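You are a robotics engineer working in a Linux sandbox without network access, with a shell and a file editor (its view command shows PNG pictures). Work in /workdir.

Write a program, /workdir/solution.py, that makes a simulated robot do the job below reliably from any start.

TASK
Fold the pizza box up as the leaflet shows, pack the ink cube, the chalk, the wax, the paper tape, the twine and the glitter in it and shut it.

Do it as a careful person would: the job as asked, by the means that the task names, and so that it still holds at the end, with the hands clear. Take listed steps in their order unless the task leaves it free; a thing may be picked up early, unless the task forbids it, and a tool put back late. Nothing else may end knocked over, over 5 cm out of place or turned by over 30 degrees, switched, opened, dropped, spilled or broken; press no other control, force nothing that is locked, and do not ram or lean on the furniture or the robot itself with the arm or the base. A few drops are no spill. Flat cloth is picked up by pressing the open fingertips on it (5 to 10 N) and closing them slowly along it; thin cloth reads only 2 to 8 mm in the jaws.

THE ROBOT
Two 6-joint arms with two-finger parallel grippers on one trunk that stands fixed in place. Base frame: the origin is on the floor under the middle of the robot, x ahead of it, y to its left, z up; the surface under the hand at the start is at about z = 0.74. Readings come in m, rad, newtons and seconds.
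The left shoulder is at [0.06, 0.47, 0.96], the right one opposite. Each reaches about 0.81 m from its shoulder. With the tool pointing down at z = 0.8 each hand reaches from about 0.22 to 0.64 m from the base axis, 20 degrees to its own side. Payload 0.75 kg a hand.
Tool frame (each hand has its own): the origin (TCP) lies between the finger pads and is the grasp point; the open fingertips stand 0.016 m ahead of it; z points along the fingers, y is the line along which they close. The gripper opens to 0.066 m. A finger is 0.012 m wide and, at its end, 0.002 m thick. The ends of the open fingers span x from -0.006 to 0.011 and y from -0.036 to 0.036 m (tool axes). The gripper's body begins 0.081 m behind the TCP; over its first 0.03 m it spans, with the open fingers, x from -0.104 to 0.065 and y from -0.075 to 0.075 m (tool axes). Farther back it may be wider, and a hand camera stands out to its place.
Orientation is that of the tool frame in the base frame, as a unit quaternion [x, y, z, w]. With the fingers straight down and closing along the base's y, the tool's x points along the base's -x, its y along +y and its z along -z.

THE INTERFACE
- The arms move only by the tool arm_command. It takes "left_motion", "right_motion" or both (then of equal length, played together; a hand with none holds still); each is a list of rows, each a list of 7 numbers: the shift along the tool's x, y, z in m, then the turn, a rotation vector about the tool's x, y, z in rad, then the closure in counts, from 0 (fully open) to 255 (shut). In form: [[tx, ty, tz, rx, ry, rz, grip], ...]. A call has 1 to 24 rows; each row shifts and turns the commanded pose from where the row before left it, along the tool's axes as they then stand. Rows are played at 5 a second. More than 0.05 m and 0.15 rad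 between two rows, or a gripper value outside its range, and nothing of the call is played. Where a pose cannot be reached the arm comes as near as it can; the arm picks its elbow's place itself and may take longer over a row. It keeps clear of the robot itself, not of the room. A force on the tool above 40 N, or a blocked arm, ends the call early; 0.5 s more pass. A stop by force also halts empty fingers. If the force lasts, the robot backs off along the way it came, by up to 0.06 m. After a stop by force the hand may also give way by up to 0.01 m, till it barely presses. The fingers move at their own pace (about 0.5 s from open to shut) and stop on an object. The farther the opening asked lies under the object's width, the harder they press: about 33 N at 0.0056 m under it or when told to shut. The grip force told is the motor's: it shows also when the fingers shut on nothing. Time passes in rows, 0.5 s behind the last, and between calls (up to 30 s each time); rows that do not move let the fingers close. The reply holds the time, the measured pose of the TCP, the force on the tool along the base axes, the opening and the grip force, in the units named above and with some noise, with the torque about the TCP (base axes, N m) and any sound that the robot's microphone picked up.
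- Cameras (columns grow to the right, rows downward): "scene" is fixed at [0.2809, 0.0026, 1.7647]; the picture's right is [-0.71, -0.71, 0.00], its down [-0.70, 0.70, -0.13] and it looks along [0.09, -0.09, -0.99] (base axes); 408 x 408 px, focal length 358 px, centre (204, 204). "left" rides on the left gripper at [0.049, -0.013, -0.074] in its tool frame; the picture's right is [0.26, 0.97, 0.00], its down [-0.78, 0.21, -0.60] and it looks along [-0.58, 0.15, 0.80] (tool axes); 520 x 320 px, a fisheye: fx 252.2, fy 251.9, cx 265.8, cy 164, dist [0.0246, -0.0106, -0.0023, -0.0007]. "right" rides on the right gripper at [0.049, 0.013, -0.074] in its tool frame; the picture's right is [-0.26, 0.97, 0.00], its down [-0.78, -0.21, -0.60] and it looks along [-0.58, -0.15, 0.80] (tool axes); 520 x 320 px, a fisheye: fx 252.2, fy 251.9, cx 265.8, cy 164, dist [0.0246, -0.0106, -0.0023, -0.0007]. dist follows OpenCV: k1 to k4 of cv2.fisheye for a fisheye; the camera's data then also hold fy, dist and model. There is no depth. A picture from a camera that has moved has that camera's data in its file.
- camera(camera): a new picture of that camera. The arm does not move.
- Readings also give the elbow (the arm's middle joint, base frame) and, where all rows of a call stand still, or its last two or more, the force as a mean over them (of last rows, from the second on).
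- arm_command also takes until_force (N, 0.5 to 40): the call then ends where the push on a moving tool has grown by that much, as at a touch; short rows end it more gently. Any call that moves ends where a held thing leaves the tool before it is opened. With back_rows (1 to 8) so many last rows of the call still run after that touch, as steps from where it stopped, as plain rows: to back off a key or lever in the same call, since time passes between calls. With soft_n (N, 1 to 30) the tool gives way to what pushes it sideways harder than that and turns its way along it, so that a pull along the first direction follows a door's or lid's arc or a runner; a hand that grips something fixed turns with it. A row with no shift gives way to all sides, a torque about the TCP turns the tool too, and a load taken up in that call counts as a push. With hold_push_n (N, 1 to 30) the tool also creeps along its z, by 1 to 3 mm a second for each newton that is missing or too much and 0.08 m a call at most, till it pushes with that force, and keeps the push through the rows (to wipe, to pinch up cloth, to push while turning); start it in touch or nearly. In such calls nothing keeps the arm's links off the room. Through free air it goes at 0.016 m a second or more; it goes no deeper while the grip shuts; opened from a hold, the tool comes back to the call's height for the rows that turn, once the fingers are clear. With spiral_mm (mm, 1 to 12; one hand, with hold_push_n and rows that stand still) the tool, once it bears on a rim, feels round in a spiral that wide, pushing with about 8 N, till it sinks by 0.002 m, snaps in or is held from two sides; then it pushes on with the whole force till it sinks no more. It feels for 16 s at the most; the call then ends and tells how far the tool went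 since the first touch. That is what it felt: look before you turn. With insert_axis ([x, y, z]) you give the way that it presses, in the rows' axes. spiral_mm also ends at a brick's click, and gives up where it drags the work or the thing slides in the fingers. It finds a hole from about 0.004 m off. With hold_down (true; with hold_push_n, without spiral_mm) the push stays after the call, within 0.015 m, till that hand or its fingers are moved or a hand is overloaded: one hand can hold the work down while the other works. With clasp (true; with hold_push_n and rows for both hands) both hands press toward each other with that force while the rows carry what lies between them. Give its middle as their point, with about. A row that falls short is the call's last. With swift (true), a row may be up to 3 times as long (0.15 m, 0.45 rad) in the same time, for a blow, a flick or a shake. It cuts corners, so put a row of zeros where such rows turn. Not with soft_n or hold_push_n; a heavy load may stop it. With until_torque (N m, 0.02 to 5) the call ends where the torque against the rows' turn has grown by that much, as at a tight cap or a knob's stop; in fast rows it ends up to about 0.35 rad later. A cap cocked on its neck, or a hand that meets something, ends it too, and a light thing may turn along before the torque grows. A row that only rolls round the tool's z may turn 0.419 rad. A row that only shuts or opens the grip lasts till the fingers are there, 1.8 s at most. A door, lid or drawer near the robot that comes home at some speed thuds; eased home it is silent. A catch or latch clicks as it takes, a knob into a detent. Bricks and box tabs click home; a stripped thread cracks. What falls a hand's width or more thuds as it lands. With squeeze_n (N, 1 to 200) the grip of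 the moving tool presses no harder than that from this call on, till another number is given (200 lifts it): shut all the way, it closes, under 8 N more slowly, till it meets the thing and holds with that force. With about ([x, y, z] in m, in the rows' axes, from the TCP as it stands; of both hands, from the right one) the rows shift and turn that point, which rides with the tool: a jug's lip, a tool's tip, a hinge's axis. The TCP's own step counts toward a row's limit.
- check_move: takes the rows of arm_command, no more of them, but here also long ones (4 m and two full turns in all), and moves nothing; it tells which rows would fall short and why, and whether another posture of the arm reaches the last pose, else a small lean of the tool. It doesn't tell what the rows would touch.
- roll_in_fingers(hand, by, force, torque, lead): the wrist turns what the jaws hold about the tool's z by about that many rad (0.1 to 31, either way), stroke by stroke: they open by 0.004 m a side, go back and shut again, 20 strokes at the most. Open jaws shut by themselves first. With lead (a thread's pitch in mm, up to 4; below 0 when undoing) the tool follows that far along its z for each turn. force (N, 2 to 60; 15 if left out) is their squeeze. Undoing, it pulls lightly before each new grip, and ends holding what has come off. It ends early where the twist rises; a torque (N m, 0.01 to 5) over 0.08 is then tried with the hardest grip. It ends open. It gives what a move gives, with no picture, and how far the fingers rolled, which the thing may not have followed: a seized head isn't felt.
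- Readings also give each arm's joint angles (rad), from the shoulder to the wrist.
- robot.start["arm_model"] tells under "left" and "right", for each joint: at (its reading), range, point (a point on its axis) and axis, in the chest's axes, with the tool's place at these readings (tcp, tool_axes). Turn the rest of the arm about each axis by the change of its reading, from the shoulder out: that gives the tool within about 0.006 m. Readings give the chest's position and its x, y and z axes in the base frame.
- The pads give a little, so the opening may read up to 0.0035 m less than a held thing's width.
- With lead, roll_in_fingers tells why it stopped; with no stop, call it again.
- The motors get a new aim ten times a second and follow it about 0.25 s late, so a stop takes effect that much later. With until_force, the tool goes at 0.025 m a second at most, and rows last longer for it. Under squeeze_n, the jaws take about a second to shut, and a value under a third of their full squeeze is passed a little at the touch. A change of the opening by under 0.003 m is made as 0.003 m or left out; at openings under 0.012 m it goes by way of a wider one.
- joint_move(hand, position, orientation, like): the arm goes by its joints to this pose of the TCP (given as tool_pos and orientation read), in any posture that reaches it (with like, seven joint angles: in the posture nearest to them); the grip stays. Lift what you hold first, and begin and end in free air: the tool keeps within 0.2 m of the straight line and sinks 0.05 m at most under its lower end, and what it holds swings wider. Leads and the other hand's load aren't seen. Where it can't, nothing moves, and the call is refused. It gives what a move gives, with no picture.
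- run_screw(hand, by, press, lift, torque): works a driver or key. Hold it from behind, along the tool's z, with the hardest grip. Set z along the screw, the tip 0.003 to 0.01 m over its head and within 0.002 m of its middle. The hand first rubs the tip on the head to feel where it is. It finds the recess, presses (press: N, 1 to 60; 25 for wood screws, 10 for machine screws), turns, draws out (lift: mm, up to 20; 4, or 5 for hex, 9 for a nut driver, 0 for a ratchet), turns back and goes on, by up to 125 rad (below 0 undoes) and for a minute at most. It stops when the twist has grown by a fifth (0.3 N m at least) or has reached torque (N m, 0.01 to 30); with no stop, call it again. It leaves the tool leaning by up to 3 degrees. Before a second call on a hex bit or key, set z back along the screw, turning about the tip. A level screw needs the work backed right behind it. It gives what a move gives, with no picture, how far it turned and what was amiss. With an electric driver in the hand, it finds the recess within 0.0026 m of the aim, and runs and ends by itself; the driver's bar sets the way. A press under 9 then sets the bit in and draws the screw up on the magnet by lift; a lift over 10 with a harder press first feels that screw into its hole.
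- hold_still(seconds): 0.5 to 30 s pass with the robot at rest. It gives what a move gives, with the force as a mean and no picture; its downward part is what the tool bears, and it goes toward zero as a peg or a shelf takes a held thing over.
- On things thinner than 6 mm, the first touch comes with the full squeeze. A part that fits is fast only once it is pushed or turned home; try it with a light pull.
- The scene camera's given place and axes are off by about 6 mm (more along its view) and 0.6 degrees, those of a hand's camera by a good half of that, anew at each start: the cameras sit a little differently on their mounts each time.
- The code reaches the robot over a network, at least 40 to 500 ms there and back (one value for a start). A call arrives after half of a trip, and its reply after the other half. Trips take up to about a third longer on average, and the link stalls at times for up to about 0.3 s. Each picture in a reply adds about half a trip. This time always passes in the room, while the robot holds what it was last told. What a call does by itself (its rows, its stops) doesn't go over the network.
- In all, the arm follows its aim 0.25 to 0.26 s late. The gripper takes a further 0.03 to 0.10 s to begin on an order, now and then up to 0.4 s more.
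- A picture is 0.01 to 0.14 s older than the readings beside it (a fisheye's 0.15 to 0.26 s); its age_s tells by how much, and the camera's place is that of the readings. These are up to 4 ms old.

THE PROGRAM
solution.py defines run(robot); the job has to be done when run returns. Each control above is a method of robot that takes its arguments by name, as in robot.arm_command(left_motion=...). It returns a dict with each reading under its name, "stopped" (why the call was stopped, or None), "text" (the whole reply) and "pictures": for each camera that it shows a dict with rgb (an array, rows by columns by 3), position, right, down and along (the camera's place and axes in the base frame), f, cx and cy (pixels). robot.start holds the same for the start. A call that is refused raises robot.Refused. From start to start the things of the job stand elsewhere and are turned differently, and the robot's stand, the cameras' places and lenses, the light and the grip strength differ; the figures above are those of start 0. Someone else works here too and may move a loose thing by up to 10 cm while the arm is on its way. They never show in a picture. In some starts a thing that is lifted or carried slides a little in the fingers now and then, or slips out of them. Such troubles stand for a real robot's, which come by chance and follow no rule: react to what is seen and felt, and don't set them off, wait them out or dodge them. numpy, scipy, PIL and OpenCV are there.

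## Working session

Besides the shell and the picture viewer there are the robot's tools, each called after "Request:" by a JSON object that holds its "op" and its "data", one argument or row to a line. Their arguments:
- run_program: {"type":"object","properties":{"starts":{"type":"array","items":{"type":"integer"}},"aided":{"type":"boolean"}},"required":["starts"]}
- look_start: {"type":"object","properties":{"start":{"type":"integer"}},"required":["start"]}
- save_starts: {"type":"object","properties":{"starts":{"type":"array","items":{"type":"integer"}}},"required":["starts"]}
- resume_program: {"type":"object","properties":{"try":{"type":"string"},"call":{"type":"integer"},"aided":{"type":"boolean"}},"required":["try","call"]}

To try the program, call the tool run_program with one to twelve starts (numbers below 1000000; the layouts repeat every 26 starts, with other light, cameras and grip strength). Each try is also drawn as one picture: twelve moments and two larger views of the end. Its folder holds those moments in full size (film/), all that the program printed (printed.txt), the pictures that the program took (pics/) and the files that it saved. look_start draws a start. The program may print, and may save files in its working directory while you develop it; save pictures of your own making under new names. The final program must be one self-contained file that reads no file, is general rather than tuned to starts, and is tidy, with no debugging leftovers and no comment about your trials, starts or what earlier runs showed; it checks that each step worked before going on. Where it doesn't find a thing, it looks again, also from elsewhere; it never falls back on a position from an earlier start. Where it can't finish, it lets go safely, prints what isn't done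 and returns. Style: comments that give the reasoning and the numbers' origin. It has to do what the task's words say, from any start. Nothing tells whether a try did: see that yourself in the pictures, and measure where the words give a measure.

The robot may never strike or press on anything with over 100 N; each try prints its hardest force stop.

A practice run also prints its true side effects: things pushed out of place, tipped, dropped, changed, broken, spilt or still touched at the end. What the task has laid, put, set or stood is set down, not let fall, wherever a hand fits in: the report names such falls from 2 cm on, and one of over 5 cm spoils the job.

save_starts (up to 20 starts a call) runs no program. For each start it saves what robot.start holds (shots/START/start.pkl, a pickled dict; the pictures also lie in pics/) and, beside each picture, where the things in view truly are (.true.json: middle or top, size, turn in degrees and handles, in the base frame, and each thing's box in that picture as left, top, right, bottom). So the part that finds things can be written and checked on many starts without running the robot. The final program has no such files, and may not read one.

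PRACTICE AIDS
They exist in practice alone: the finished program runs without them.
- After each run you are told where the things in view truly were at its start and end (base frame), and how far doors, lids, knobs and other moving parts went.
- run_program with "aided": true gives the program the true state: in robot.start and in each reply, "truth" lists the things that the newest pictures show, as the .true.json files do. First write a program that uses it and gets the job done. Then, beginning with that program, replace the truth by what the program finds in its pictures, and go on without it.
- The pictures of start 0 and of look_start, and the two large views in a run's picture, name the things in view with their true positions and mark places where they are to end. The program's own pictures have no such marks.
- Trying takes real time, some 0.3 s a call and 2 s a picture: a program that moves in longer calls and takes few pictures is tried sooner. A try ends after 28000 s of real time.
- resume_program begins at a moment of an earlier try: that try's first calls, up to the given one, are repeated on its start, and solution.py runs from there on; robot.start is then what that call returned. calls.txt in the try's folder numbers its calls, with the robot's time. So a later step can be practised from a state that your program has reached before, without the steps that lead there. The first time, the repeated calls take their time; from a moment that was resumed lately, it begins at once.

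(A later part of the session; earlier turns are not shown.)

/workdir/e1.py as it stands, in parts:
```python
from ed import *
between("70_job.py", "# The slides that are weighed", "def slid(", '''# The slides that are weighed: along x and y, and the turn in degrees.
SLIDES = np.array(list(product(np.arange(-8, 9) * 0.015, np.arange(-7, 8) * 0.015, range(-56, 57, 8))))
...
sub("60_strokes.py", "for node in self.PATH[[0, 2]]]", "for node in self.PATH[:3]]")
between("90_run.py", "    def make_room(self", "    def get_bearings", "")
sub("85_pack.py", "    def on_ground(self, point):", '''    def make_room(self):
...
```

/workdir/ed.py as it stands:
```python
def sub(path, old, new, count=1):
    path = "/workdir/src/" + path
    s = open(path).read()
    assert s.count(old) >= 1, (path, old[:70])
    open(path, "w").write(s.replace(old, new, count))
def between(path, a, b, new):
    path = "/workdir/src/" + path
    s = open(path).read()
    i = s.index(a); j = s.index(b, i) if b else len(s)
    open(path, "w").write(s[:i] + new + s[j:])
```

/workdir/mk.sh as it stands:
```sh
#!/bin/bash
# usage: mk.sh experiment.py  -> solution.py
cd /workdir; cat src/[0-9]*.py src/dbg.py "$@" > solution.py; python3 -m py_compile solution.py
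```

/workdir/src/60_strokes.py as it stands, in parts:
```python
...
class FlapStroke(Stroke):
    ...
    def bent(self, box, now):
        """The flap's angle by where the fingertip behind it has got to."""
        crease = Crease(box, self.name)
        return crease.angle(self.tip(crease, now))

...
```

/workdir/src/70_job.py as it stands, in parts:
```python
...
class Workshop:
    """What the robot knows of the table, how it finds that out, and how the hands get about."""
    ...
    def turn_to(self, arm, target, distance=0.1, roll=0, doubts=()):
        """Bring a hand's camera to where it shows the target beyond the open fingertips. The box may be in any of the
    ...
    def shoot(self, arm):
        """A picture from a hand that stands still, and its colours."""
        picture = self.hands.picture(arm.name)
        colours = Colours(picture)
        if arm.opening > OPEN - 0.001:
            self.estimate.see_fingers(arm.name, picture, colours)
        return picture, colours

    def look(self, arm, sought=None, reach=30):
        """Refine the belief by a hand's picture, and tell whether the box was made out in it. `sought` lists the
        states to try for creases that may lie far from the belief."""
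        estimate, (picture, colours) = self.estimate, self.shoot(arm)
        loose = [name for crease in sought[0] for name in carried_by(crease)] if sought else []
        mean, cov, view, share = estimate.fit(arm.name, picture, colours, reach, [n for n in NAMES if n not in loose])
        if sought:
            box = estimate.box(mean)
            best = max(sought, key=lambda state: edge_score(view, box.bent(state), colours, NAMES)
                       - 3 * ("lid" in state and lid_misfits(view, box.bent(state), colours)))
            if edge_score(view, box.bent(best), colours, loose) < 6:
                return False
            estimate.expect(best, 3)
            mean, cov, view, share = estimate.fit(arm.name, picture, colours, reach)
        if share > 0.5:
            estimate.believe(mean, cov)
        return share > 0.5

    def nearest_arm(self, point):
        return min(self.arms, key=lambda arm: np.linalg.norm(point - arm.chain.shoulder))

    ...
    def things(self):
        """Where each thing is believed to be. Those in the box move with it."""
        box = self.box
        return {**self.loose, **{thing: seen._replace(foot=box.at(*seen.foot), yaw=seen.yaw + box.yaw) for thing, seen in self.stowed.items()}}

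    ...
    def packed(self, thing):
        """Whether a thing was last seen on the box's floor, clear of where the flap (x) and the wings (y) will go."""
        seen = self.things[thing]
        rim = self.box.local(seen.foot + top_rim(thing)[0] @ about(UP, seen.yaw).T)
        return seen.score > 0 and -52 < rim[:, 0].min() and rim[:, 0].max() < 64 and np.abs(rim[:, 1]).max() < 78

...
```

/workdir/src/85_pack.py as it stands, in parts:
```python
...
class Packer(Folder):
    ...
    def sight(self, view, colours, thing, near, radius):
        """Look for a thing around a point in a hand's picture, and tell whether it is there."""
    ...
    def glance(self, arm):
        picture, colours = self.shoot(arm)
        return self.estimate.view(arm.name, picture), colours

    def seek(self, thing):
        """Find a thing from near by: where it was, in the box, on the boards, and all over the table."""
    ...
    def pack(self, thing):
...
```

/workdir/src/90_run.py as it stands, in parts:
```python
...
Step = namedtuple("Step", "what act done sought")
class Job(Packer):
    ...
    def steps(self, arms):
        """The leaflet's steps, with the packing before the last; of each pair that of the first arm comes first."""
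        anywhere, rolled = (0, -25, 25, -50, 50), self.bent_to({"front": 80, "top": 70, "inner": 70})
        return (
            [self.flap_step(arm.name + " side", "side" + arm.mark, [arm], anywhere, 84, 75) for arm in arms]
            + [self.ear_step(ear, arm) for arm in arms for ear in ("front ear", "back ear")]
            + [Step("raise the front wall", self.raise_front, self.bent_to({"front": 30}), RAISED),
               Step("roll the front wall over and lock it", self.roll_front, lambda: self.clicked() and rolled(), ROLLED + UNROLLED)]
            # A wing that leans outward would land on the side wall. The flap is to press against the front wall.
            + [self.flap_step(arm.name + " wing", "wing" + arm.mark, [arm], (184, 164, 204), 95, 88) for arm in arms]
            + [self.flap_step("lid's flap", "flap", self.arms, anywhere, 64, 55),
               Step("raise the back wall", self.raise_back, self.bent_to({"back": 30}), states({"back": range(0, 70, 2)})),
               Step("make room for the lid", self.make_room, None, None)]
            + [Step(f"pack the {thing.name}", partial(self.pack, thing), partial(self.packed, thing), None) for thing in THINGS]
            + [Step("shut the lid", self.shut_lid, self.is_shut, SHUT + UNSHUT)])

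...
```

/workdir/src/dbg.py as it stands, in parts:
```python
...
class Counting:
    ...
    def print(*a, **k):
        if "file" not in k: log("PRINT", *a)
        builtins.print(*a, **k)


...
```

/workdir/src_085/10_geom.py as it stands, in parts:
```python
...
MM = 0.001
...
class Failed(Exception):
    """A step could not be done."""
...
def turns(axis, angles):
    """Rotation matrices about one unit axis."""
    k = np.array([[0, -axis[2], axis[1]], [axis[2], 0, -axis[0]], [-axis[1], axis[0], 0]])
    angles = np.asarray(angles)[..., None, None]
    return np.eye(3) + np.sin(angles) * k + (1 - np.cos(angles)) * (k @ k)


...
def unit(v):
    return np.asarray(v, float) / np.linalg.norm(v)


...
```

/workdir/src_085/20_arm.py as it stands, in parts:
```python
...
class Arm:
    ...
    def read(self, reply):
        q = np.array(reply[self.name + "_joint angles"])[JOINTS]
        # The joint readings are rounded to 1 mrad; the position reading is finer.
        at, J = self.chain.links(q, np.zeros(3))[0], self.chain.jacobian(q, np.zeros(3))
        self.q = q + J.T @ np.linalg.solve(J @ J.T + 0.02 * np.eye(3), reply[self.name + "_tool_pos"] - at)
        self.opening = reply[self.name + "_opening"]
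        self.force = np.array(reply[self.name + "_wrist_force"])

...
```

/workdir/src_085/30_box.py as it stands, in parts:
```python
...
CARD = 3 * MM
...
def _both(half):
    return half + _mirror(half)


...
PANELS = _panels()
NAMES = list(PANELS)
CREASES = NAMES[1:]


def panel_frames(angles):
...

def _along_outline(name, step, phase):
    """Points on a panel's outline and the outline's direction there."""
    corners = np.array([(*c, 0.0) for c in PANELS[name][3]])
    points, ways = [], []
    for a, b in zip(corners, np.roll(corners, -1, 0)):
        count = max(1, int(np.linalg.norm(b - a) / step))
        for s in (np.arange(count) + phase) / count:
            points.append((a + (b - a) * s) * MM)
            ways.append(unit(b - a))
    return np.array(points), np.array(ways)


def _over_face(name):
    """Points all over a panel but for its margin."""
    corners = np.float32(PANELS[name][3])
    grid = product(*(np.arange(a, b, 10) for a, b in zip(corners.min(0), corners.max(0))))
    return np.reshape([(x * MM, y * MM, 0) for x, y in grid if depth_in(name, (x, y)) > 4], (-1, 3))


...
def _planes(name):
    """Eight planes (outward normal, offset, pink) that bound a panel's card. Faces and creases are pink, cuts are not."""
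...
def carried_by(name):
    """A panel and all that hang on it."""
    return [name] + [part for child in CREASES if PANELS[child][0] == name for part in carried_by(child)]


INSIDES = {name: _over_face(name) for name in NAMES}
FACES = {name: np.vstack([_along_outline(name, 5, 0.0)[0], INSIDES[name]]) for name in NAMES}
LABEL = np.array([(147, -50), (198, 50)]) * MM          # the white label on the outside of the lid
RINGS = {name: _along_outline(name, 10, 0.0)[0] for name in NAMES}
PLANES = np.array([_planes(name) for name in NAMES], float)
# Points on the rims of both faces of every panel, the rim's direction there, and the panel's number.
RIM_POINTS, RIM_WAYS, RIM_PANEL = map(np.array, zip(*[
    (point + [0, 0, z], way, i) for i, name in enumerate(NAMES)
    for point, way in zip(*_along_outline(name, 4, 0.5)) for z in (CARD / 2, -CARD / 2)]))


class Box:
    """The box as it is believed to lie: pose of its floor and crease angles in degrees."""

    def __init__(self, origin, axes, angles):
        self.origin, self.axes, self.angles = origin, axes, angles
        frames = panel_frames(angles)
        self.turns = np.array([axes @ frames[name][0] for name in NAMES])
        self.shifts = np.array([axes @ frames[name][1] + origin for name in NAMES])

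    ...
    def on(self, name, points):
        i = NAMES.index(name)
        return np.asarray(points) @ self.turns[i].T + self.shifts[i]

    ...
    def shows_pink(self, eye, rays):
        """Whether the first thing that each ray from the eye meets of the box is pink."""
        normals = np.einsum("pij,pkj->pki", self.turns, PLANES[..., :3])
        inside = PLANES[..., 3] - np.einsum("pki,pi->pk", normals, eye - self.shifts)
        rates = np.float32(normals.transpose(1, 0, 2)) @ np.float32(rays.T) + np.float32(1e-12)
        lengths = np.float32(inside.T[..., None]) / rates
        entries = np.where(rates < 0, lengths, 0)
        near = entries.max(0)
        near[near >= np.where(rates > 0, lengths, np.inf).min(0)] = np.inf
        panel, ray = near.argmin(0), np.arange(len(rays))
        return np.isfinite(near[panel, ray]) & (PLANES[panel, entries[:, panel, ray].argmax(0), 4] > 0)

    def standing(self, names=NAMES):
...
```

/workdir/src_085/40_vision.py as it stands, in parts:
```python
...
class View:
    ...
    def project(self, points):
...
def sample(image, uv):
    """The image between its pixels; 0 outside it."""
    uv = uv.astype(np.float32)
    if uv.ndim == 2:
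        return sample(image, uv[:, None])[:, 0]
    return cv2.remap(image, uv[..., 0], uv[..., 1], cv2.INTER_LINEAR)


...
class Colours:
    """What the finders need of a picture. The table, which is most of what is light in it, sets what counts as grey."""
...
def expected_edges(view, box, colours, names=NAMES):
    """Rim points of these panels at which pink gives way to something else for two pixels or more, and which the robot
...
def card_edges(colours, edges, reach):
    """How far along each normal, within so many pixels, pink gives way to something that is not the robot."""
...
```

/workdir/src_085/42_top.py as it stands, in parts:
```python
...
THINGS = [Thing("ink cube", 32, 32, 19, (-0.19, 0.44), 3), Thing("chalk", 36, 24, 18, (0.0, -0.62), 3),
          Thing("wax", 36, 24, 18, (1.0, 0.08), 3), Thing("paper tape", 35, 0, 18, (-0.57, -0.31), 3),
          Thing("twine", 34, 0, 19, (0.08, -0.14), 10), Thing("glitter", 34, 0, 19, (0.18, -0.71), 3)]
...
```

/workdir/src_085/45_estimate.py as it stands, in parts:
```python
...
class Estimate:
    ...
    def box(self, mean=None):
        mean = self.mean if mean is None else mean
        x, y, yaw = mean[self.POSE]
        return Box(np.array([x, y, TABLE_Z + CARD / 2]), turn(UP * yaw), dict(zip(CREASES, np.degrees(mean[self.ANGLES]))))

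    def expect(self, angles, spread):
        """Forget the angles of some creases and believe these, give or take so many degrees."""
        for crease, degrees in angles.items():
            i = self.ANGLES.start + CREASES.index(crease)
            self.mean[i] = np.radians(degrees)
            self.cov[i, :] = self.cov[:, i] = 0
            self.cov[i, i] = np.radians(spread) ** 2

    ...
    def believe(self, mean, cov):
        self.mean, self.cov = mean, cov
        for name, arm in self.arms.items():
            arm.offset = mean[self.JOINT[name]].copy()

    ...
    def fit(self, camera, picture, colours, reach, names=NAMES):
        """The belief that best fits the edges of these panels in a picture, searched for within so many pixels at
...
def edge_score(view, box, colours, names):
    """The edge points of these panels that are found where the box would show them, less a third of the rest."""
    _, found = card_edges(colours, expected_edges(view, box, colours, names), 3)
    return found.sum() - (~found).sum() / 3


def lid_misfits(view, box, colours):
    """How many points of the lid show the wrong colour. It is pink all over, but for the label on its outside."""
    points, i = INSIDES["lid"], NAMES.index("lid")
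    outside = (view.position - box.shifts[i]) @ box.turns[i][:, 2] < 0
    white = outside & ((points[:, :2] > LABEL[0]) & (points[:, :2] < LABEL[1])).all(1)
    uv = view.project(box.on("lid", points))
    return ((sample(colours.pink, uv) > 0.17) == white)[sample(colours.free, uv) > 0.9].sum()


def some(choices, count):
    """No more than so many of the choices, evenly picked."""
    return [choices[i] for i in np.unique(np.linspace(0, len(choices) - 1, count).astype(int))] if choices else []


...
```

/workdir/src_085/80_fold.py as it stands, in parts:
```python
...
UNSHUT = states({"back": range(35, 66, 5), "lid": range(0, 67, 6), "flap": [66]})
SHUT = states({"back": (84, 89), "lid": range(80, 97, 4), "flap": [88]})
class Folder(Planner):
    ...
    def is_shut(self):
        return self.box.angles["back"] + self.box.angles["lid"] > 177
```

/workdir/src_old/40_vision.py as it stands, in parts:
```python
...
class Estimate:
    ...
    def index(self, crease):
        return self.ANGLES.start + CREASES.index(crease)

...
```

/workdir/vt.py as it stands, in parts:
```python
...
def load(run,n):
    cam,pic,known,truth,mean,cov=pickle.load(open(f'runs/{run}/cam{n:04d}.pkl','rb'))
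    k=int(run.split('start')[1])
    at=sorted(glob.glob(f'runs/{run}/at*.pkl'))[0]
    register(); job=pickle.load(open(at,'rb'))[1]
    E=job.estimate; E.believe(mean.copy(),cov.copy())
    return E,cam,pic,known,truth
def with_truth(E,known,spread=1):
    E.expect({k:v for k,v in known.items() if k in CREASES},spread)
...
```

```bash
cd /workdir && cat > e2.py <<'EOF'
from ed import *
between("30_box.py", "def _along_outline(", "def _over_face", '''def _along_outline(outline, step, phase):
    """Points on an outline and its direction there."""
    corners = np.array([(*c, 0.0) for c in outline])
    points, ways = [], []
    for a, b in zip(corners, np.roll(corners, -1, 0)):
        count = max(1, int(np.linalg.norm(b - a) / step))
        for s in (np.arange(count) + phase) / count:
            points.append((a + (b - a) * s) * MM)
            ways.append(unit(b - a))
    return np.array(points), np.array(ways)


''')
between("30_box.py", "INSIDES = {", "class Box:", '''INSIDES = {name: _over_face(name) for name in NAMES}
FACES = {name: np.vstack([_along_outline(PANELS[name][3], 5, 0.0)[0], INSIDES[name]]) for name in NAMES}
RINGS = {name: _along_outline(PANELS[name][3], 10, 0.0)[0] for name in NAMES}
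PLANES = np.array([_planes(name) for name in NAMES], float)
# Points on the rims of both faces of every panel and of the label, the rim's direction there, and the panel's number.
RIM_POINTS, RIM_WAYS, RIM_PANEL = map(np.array, zip(*[
    (point + [0, 0, face * CARD / 2], way, NAMES.index(name))
    for name, outline, face in [(name, PANELS[name][3], face) for name in NAMES for face in (1, -1)] + [("lid", LABEL, -1)]
    for point, way in zip(*_along_outline(outline, 4, 0.5))]))


''')
sub("30_box.py", "CREASES = NAMES[1:]\n", "CREASES = NAMES[1:]\nLABEL = _both([(147, 50), (198, 50)])                   # white, on the outside of the lid\n")
sub("30_box.py", '''        panel, ray = near.argmin(0), np.arange(len(rays))
        return np.isfinite(near[panel, ray]) & (PLANES[panel, entries[:, panel, ray].argmax(0), 4] > 0)
''', '''        panel, ray, lid = near.argmin(0), np.arange(len(rays)), NAMES.index("lid")
        plane, met = entries[:, panel, ray].argmax(0), np.isfinite(near[panel, ray])
        spot = (eye + rays * np.where(met, near[panel, ray], 0)[:, None] - self.shifts[lid]) @ self.turns[lid][:, :2] / MM
        on_label = (panel == lid) & (plane == 1) & ((spot > np.min(LABEL, 0)) & (spot < np.max(LABEL, 0))).all(1)
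        return met & (PLANES[panel, plane, 4] > 0) & ~on_label
''')
between("45_estimate.py", "def lid_misfits(", "def some(", '''def lid_misfits(view, box, colours):
    """How many points of the lid show the wrong colour, pink for the label's white or the other way round."""
    points = box.on("lid", INSIDES["lid"])
    uv = view.project(points)
    wrong = (sample(colours.pink, uv) > 0.17) != box.shows_pink(view.position, points - view.position)
    return wrong[sample(colours.free, uv) > 0.9].sum()


''')
EOF
python3 e2.py; cat > t15.py <<'EOF'
from vt import *
for run,n in [("085_start6",524),("085_start6",529),("085_start6",536),("084_start6",563),("085_start6",503),("084_start6",523)]:
    E,cam,pic,known,truth=load(run,n); C=Colours(pic); with_truth(E,known,0.3)
    mean,cov,view,share=E.fit(cam,pic,C,30); box=E.box(mean)
    e=expected_edges(view,box,C,["lid"]); sh,f=card_edges(C,e,6)
    P=e.points/MM; out=[]
    for ax,val in ((0,LABEL[0][0]),(0,LABEL[1][0]),(1,LABEL[0][1]),(1,-LABEL[0][1])):
        k=f&(abs(P[:,ax]-val)<0.01)&(P[:,0]>140)&(P[:,0]<205)&(abs(P[:,1])<55)
        if k.sum()<3: out.append(None); continue
        d=np.eye(3)[ax]*MM
        rate=((view.project(box.on("lid",e.points[k]+d))-view.project(box.on("lid",e.points[k])))*e.normal[k]).sum(1)
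        out.append((round(float(val+np.median(sh[k]/rate)),1),int(k.sum())))
    print(n,round(share,2),out,round(box.angles["back"]+box.angles["lid"],1),known["back"]+known["lid"])
EOF
export OMP_NUM_THREADS=1 OPENBLAS_NUM_THREADS=1; python3 t15.py
```

```text
524 0.94 [(146.4, 7), (198.1, 25), (49.5, 10), (-49.8, 12)] 182.9 182.9
529 0.95 [(146.4, 25), (198.3, 18), (49.6, 12), (-49.9, 7)] 183.1 183.0
536 0.93 [(146.6, 21), (198.5, 5), (50.2, 12), None] 182.6 183.0
563 0.99 [(146.1, 9), (198.0, 25), (49.7, 12), (-49.9, 9)] 171.8 171.7
503 0.43 [None, None, None, None] 102.5 102.5
523 0.23 [None, (197.9, 5), None, None] 136.4 136.4
```

```bash
cd /workdir && python3 - <<'EOF'
from ed import *
sub("30_box.py", "LABEL = _both([(147, 50), (198, 50)])        ", "LABEL = _both([(146.5, 49.6), (198.3, 49.6)])")
EOF
cat > t13.py <<'EOF'
from vt import *
import copy
def trial(run,n,sought,jit=(0,0,0)):
    E,cam,pic,known,truth=load(run,n); C=Colours(pic)
    E.mean[E.POSE]+=np.array(jit)
    W=Workshop.__new__(Workshop); W.estimate=E; W.shoot=lambda arm:(pic,C)
    class A: name=cam
    ok=W.look(A,sought); b=W.box
    print(n,ok,{k:(round(known[k]),round(b.angles[k])) for k in ("back","lid","flap")},"sum",round(known["back"]+known["lid"]),round(b.angles["back"]+b.angles["lid"],1),"misfits",lid_misfits(E.view(cam,pic),b,C))
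for run,n in [("085_start6",524),("085_start6",536),("084_start6",563),("084_start6",523),("084_start6",529),("083_start6",537)]:
    for jit in ((0,0,0),(0.008,0.005,0.06),(-0.008,-0.006,-0.05)):
        trial(run,n,SHUT+UNSHUT,jit)
EOF
export OMP_NUM_THREADS=1 OPENBLAS_NUM_THREADS=1; python3 t13.py
```

```text
524 True {'back': (87, 86), 'lid': (96, 95), 'flap': (83, 88)} sum 183 181.4 misfits 4
524 False {'back': (87, 90), 'lid': (96, 67), 'flap': (83, 68)} sum 183 156.7 misfits 51
524 False {'back': (87, 90), 'lid': (96, 67), 'flap': (83, 68)} sum 183 156.7 misfits 24
536 True {'back': (87, 89), 'lid': (96, 92), 'flap': (83, 88)} sum 183 180.3 misfits 1
536 True {'back': (87, 88), 'lid': (96, 93), 'flap': (83, 88)} sum 183 181.1 misfits 1
536 True {'back': (87, 87), 'lid': (96, 95), 'flap': (83, 88)} sum 183 181.4 misfits 1
563 True {'back': (86, 85), 'lid': (86, 86), 'flap': (90, 88)} sum 172 171.5 misfits 1
563 True {'back': (86, 85), 'lid': (86, 86), 'flap': (90, 88)} sum 172 171.6 misfits 0
563 False {'back': (86, 91), 'lid': (86, 69), 'flap': (90, 68)} sum 172 160.0 misfits 28
523 False {'back': (85, 90), 'lid': (51, 67), 'flap': (68, 68)} sum 136 156.4 misfits 37
523 False {'back': (85, 90), 'lid': (51, 67), 'flap': (68, 68)} sum 136 156.4 misfits 26
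523 False {'back': (85, 90), 'lid': (51, 67), 'flap': (68, 68)} sum 136 156.4 misfits 37
529 True {'back': (52, 51), 'lid': (51, 52), 'flap': (68, 68)} sum 103 103.2 misfits 0
529 True {'back': (52, 51), 'lid': (51, 52), 'flap': (68, 71)} sum 103 103.4 misfits 0
529 True {'back': (52, 49), 'lid': (51, 54), 'flap': (68, 63)} sum 103 103.2 misfits 0
537 False {'back': (49, 93), 'lid': (46, 73), 'flap': (66, 88)} sum 95 166.5 misfits 22
537 False {'back': (49, 93), 'lid': (46, 73), 'flap': (66, 88)} sum 95 166.5 misfits 31
537 True {'back': (49, 83), 'lid': (46, 95), 'flap': (66, 88)} sum 95 177.9 misfits 18
```

```bash
cd /workdir && python3 - <<'EOF'
from ed import *
between("70_job.py", "    def look(self, arm", "    def nearest_arm", '''    def look(self, arm, sought=(), reach=30):
        """Refine the belief by a hand's picture, and tell whether the box was made out in it. `sought` lists the
        states to try for creases that may lie far from the belief."""
        estimate, (picture, colours) = self.estimate, self.shoot(arm)
        before, loose = (estimate.mean.copy(), estimate.cov.copy()), [name for state in sought[:1] for crease in state for name in carried_by(crease)]

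        def misfits(box):
            """From above, a lid that stands open has much the outline of a shut one; its label tells them apart."""
            return lid_misfits(view, box, colours) if sought and "lid" in sought[0] else 0

        mean, cov, view, share = estimate.fit(arm.name, picture, colours, reach, [name for name in NAMES if name not in loose])
        if sought:
            box = estimate.box(mean)
            best = max(sought, key=lambda state: edge_score(view, box.bent(state), colours, NAMES) - 3 * misfits(box.bent(state)))
            if edge_score(view, box.bent(best), colours, loose) < 6:
                return False
            estimate.expect(best, 3)
            mean, cov, view, share = estimate.fit(arm.name, picture, colours, reach)
        made_out = share > 0.5 and misfits(estimate.box(mean)) < 10
        estimate.believe(*((mean, cov) if made_out else before))
        return made_out

''')
sub("80_fold.py", '''        return self.box.angles["back"] + self.box.angles["lid"] > 177''', '''        """Level is 180 degrees; pressed home, the lid sinks some 3 more."""
        return self.box.angles["back"] + self.box.angles["lid"] > 177''')
sub("90_run.py", '''            + [Step("shut the lid", self.shut_lid, self.is_shut, SHUT + UNSHUT)])''', '''            + [Step("see that all is in the box", self.take_stock, None, None),
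               Step("shut the lid", self.shut_lid, self.is_shut, SHUT + UNSHUT)])''')
s=open('/workdir/src/85_pack.py').read()
s+='''
    def take_stock(self):
        """Before the lid hides them, see that each thing is still where it belongs; one that is not is packed again."""
        arm = self.nearest_arm(self.box.origin)
        self.turn_to(arm, self.box.origin, 0.12)
        self.look(arm)
        view, colours = self.glance(arm)
        for thing in THINGS:
            if not self.sight(view, colours, thing, self.things[thing].foot, 0.02):
                self.seek(thing)
        for thing in THINGS:
            if not self.packed(thing):
                self.pack(thing)
                raise Failed(f"the {thing.name} had to be put in its place again")
'''
open('/workdir/src/85_pack.py','w').write(s)
EOF
export OMP_NUM_THREADS=1 OPENBLAS_NUM_THREADS=1; python3 t13.py | cut -c1-130; cat f_a.txt; sed -n 28,46p src/45_estimate.py; sed -n 70,74p src/45_estimate.py
```

```text
524 True {'back': (87, 86), 'lid': (96, 95), 'flap': (83, 88)} sum 183 181.4 misfits 4
524 False {'back': (87, 90), 'lid': (96, 67), 'flap': (83, 68)} sum 183 156.7 misfits 51
524 False {'back': (87, 90), 'lid': (96, 67), 'flap': (83, 68)} sum 183 156.7 misfits 24
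536 True {'back': (87, 89), 'lid': (96, 92), 'flap': (83, 88)} sum 183 180.3 misfits 1
536 True {'back': (87, 88), 'lid': (96, 93), 'flap': (83, 88)} sum 183 181.1 misfits 1
536 True {'back': (87, 87), 'lid': (96, 95), 'flap': (83, 88)} sum 183 181.4 misfits 1
563 True {'back': (86, 85), 'lid': (86, 86), 'flap': (90, 88)} sum 172 171.5 misfits 1
563 True {'back': (86, 85), 'lid': (86, 86), 'flap': (90, 88)} sum 172 171.6 misfits 0
563 False {'back': (86, 91), 'lid': (86, 69), 'flap': (90, 68)} sum 172 160.0 misfits 28
523 False {'back': (85, 90), 'lid': (51, 67), 'flap': (68, 68)} sum 136 156.4 misfits 37
523 False {'back': (85, 90), 'lid': (51, 67), 'flap': (68, 68)} sum 136 156.4 misfits 26
523 False {'back': (85, 90), 'lid': (51, 67), 'flap': (68, 68)} sum 136 156.4 misfits 37
529 True {'back': (52, 51), 'lid': (51, 52), 'flap': (68, 68)} sum 103 103.2 misfits 0
529 True {'back': (52, 51), 'lid': (51, 52), 'flap': (68, 71)} sum 103 103.4 misfits 0
529 True {'back': (52, 49), 'lid': (51, 54), 'flap': (68, 63)} sum 103 103.2 misfits 0
537 False {'back': (49, 93), 'lid': (46, 73), 'flap': (66, 88)} sum 95 166.5 misfits 22
537 False {'back': (49, 93), 'lid': (46, 73), 'flap': (66, 88)} sum 95 166.5 misfits 31
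537 False {'back': (49, 93), 'lid': (46, 73), 'flap': (66, 88)} sum 95 166.5 misfits 18
 0 [360 -14 -4] s-R0.6 s+L1.5 fe-R0.9 be-R0.8 fe+L0.8 be+L1.2 [390 1 -12] frontL1.0 [390 16 -20] frontL1.0 [285 -29 4] w-R0.5 [285 -59 4] w+L0.9 [285 -14 -12] flapR0.8 [345 -14 -4] backL1.2 backR0.8 inL2/0 chL5/15 waL1/0 paR0/0 twR4/0 glR3/0 backR0.8 | left 0 calls 524 rows 3773 79s
    def expect(self, angles, spread):
        """Forget the angles of some creases and believe these, give or take so many degrees."""
        for crease, degrees in angles.items():
            i = self.ANGLES.start + CREASES.index(crease)
            self.mean[i] = np.radians(degrees)
            self.cov[i, :] = self.cov[:, i] = 0
            self.cov[i, i] = np.radians(spread) ** 2

    def loosen(self, shift, yaw, move=(0, 0, 0)):
        """The box has made this move, give or take so much (m, degrees)."""
        self.mean[self.POSE] += [*move[:2], np.radians(move[2])]
        self.cov[self.POSE, self.POSE] += np.diag([shift, shift, np.radians(yaw)]) ** 2

    def unsettle(self, creases, degrees):
        """These creases may have turned by about so much."""
        for crease in creases:
            i = self.ANGLES.start + CREASES.index(crease)
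            self.cov[i, i] += np.radians(degrees) ** 2

    def believe(self, mean, cov):
        self.mean, self.cov = mean, cov
        for name, arm in self.arms.items():
            arm.offset = mean[self.JOINT[name]].copy()
```

```bash
cd /workdir && pkill -f fake.py; ./mk.sh && python3 -c "import ast;ast.parse(open('solution.py').read())" && free -m
```

```text
               total        used        free      shared  buff/cache   available
Mem:            3984         372        3472          13         367        3612
Swap:              0           0           0
```

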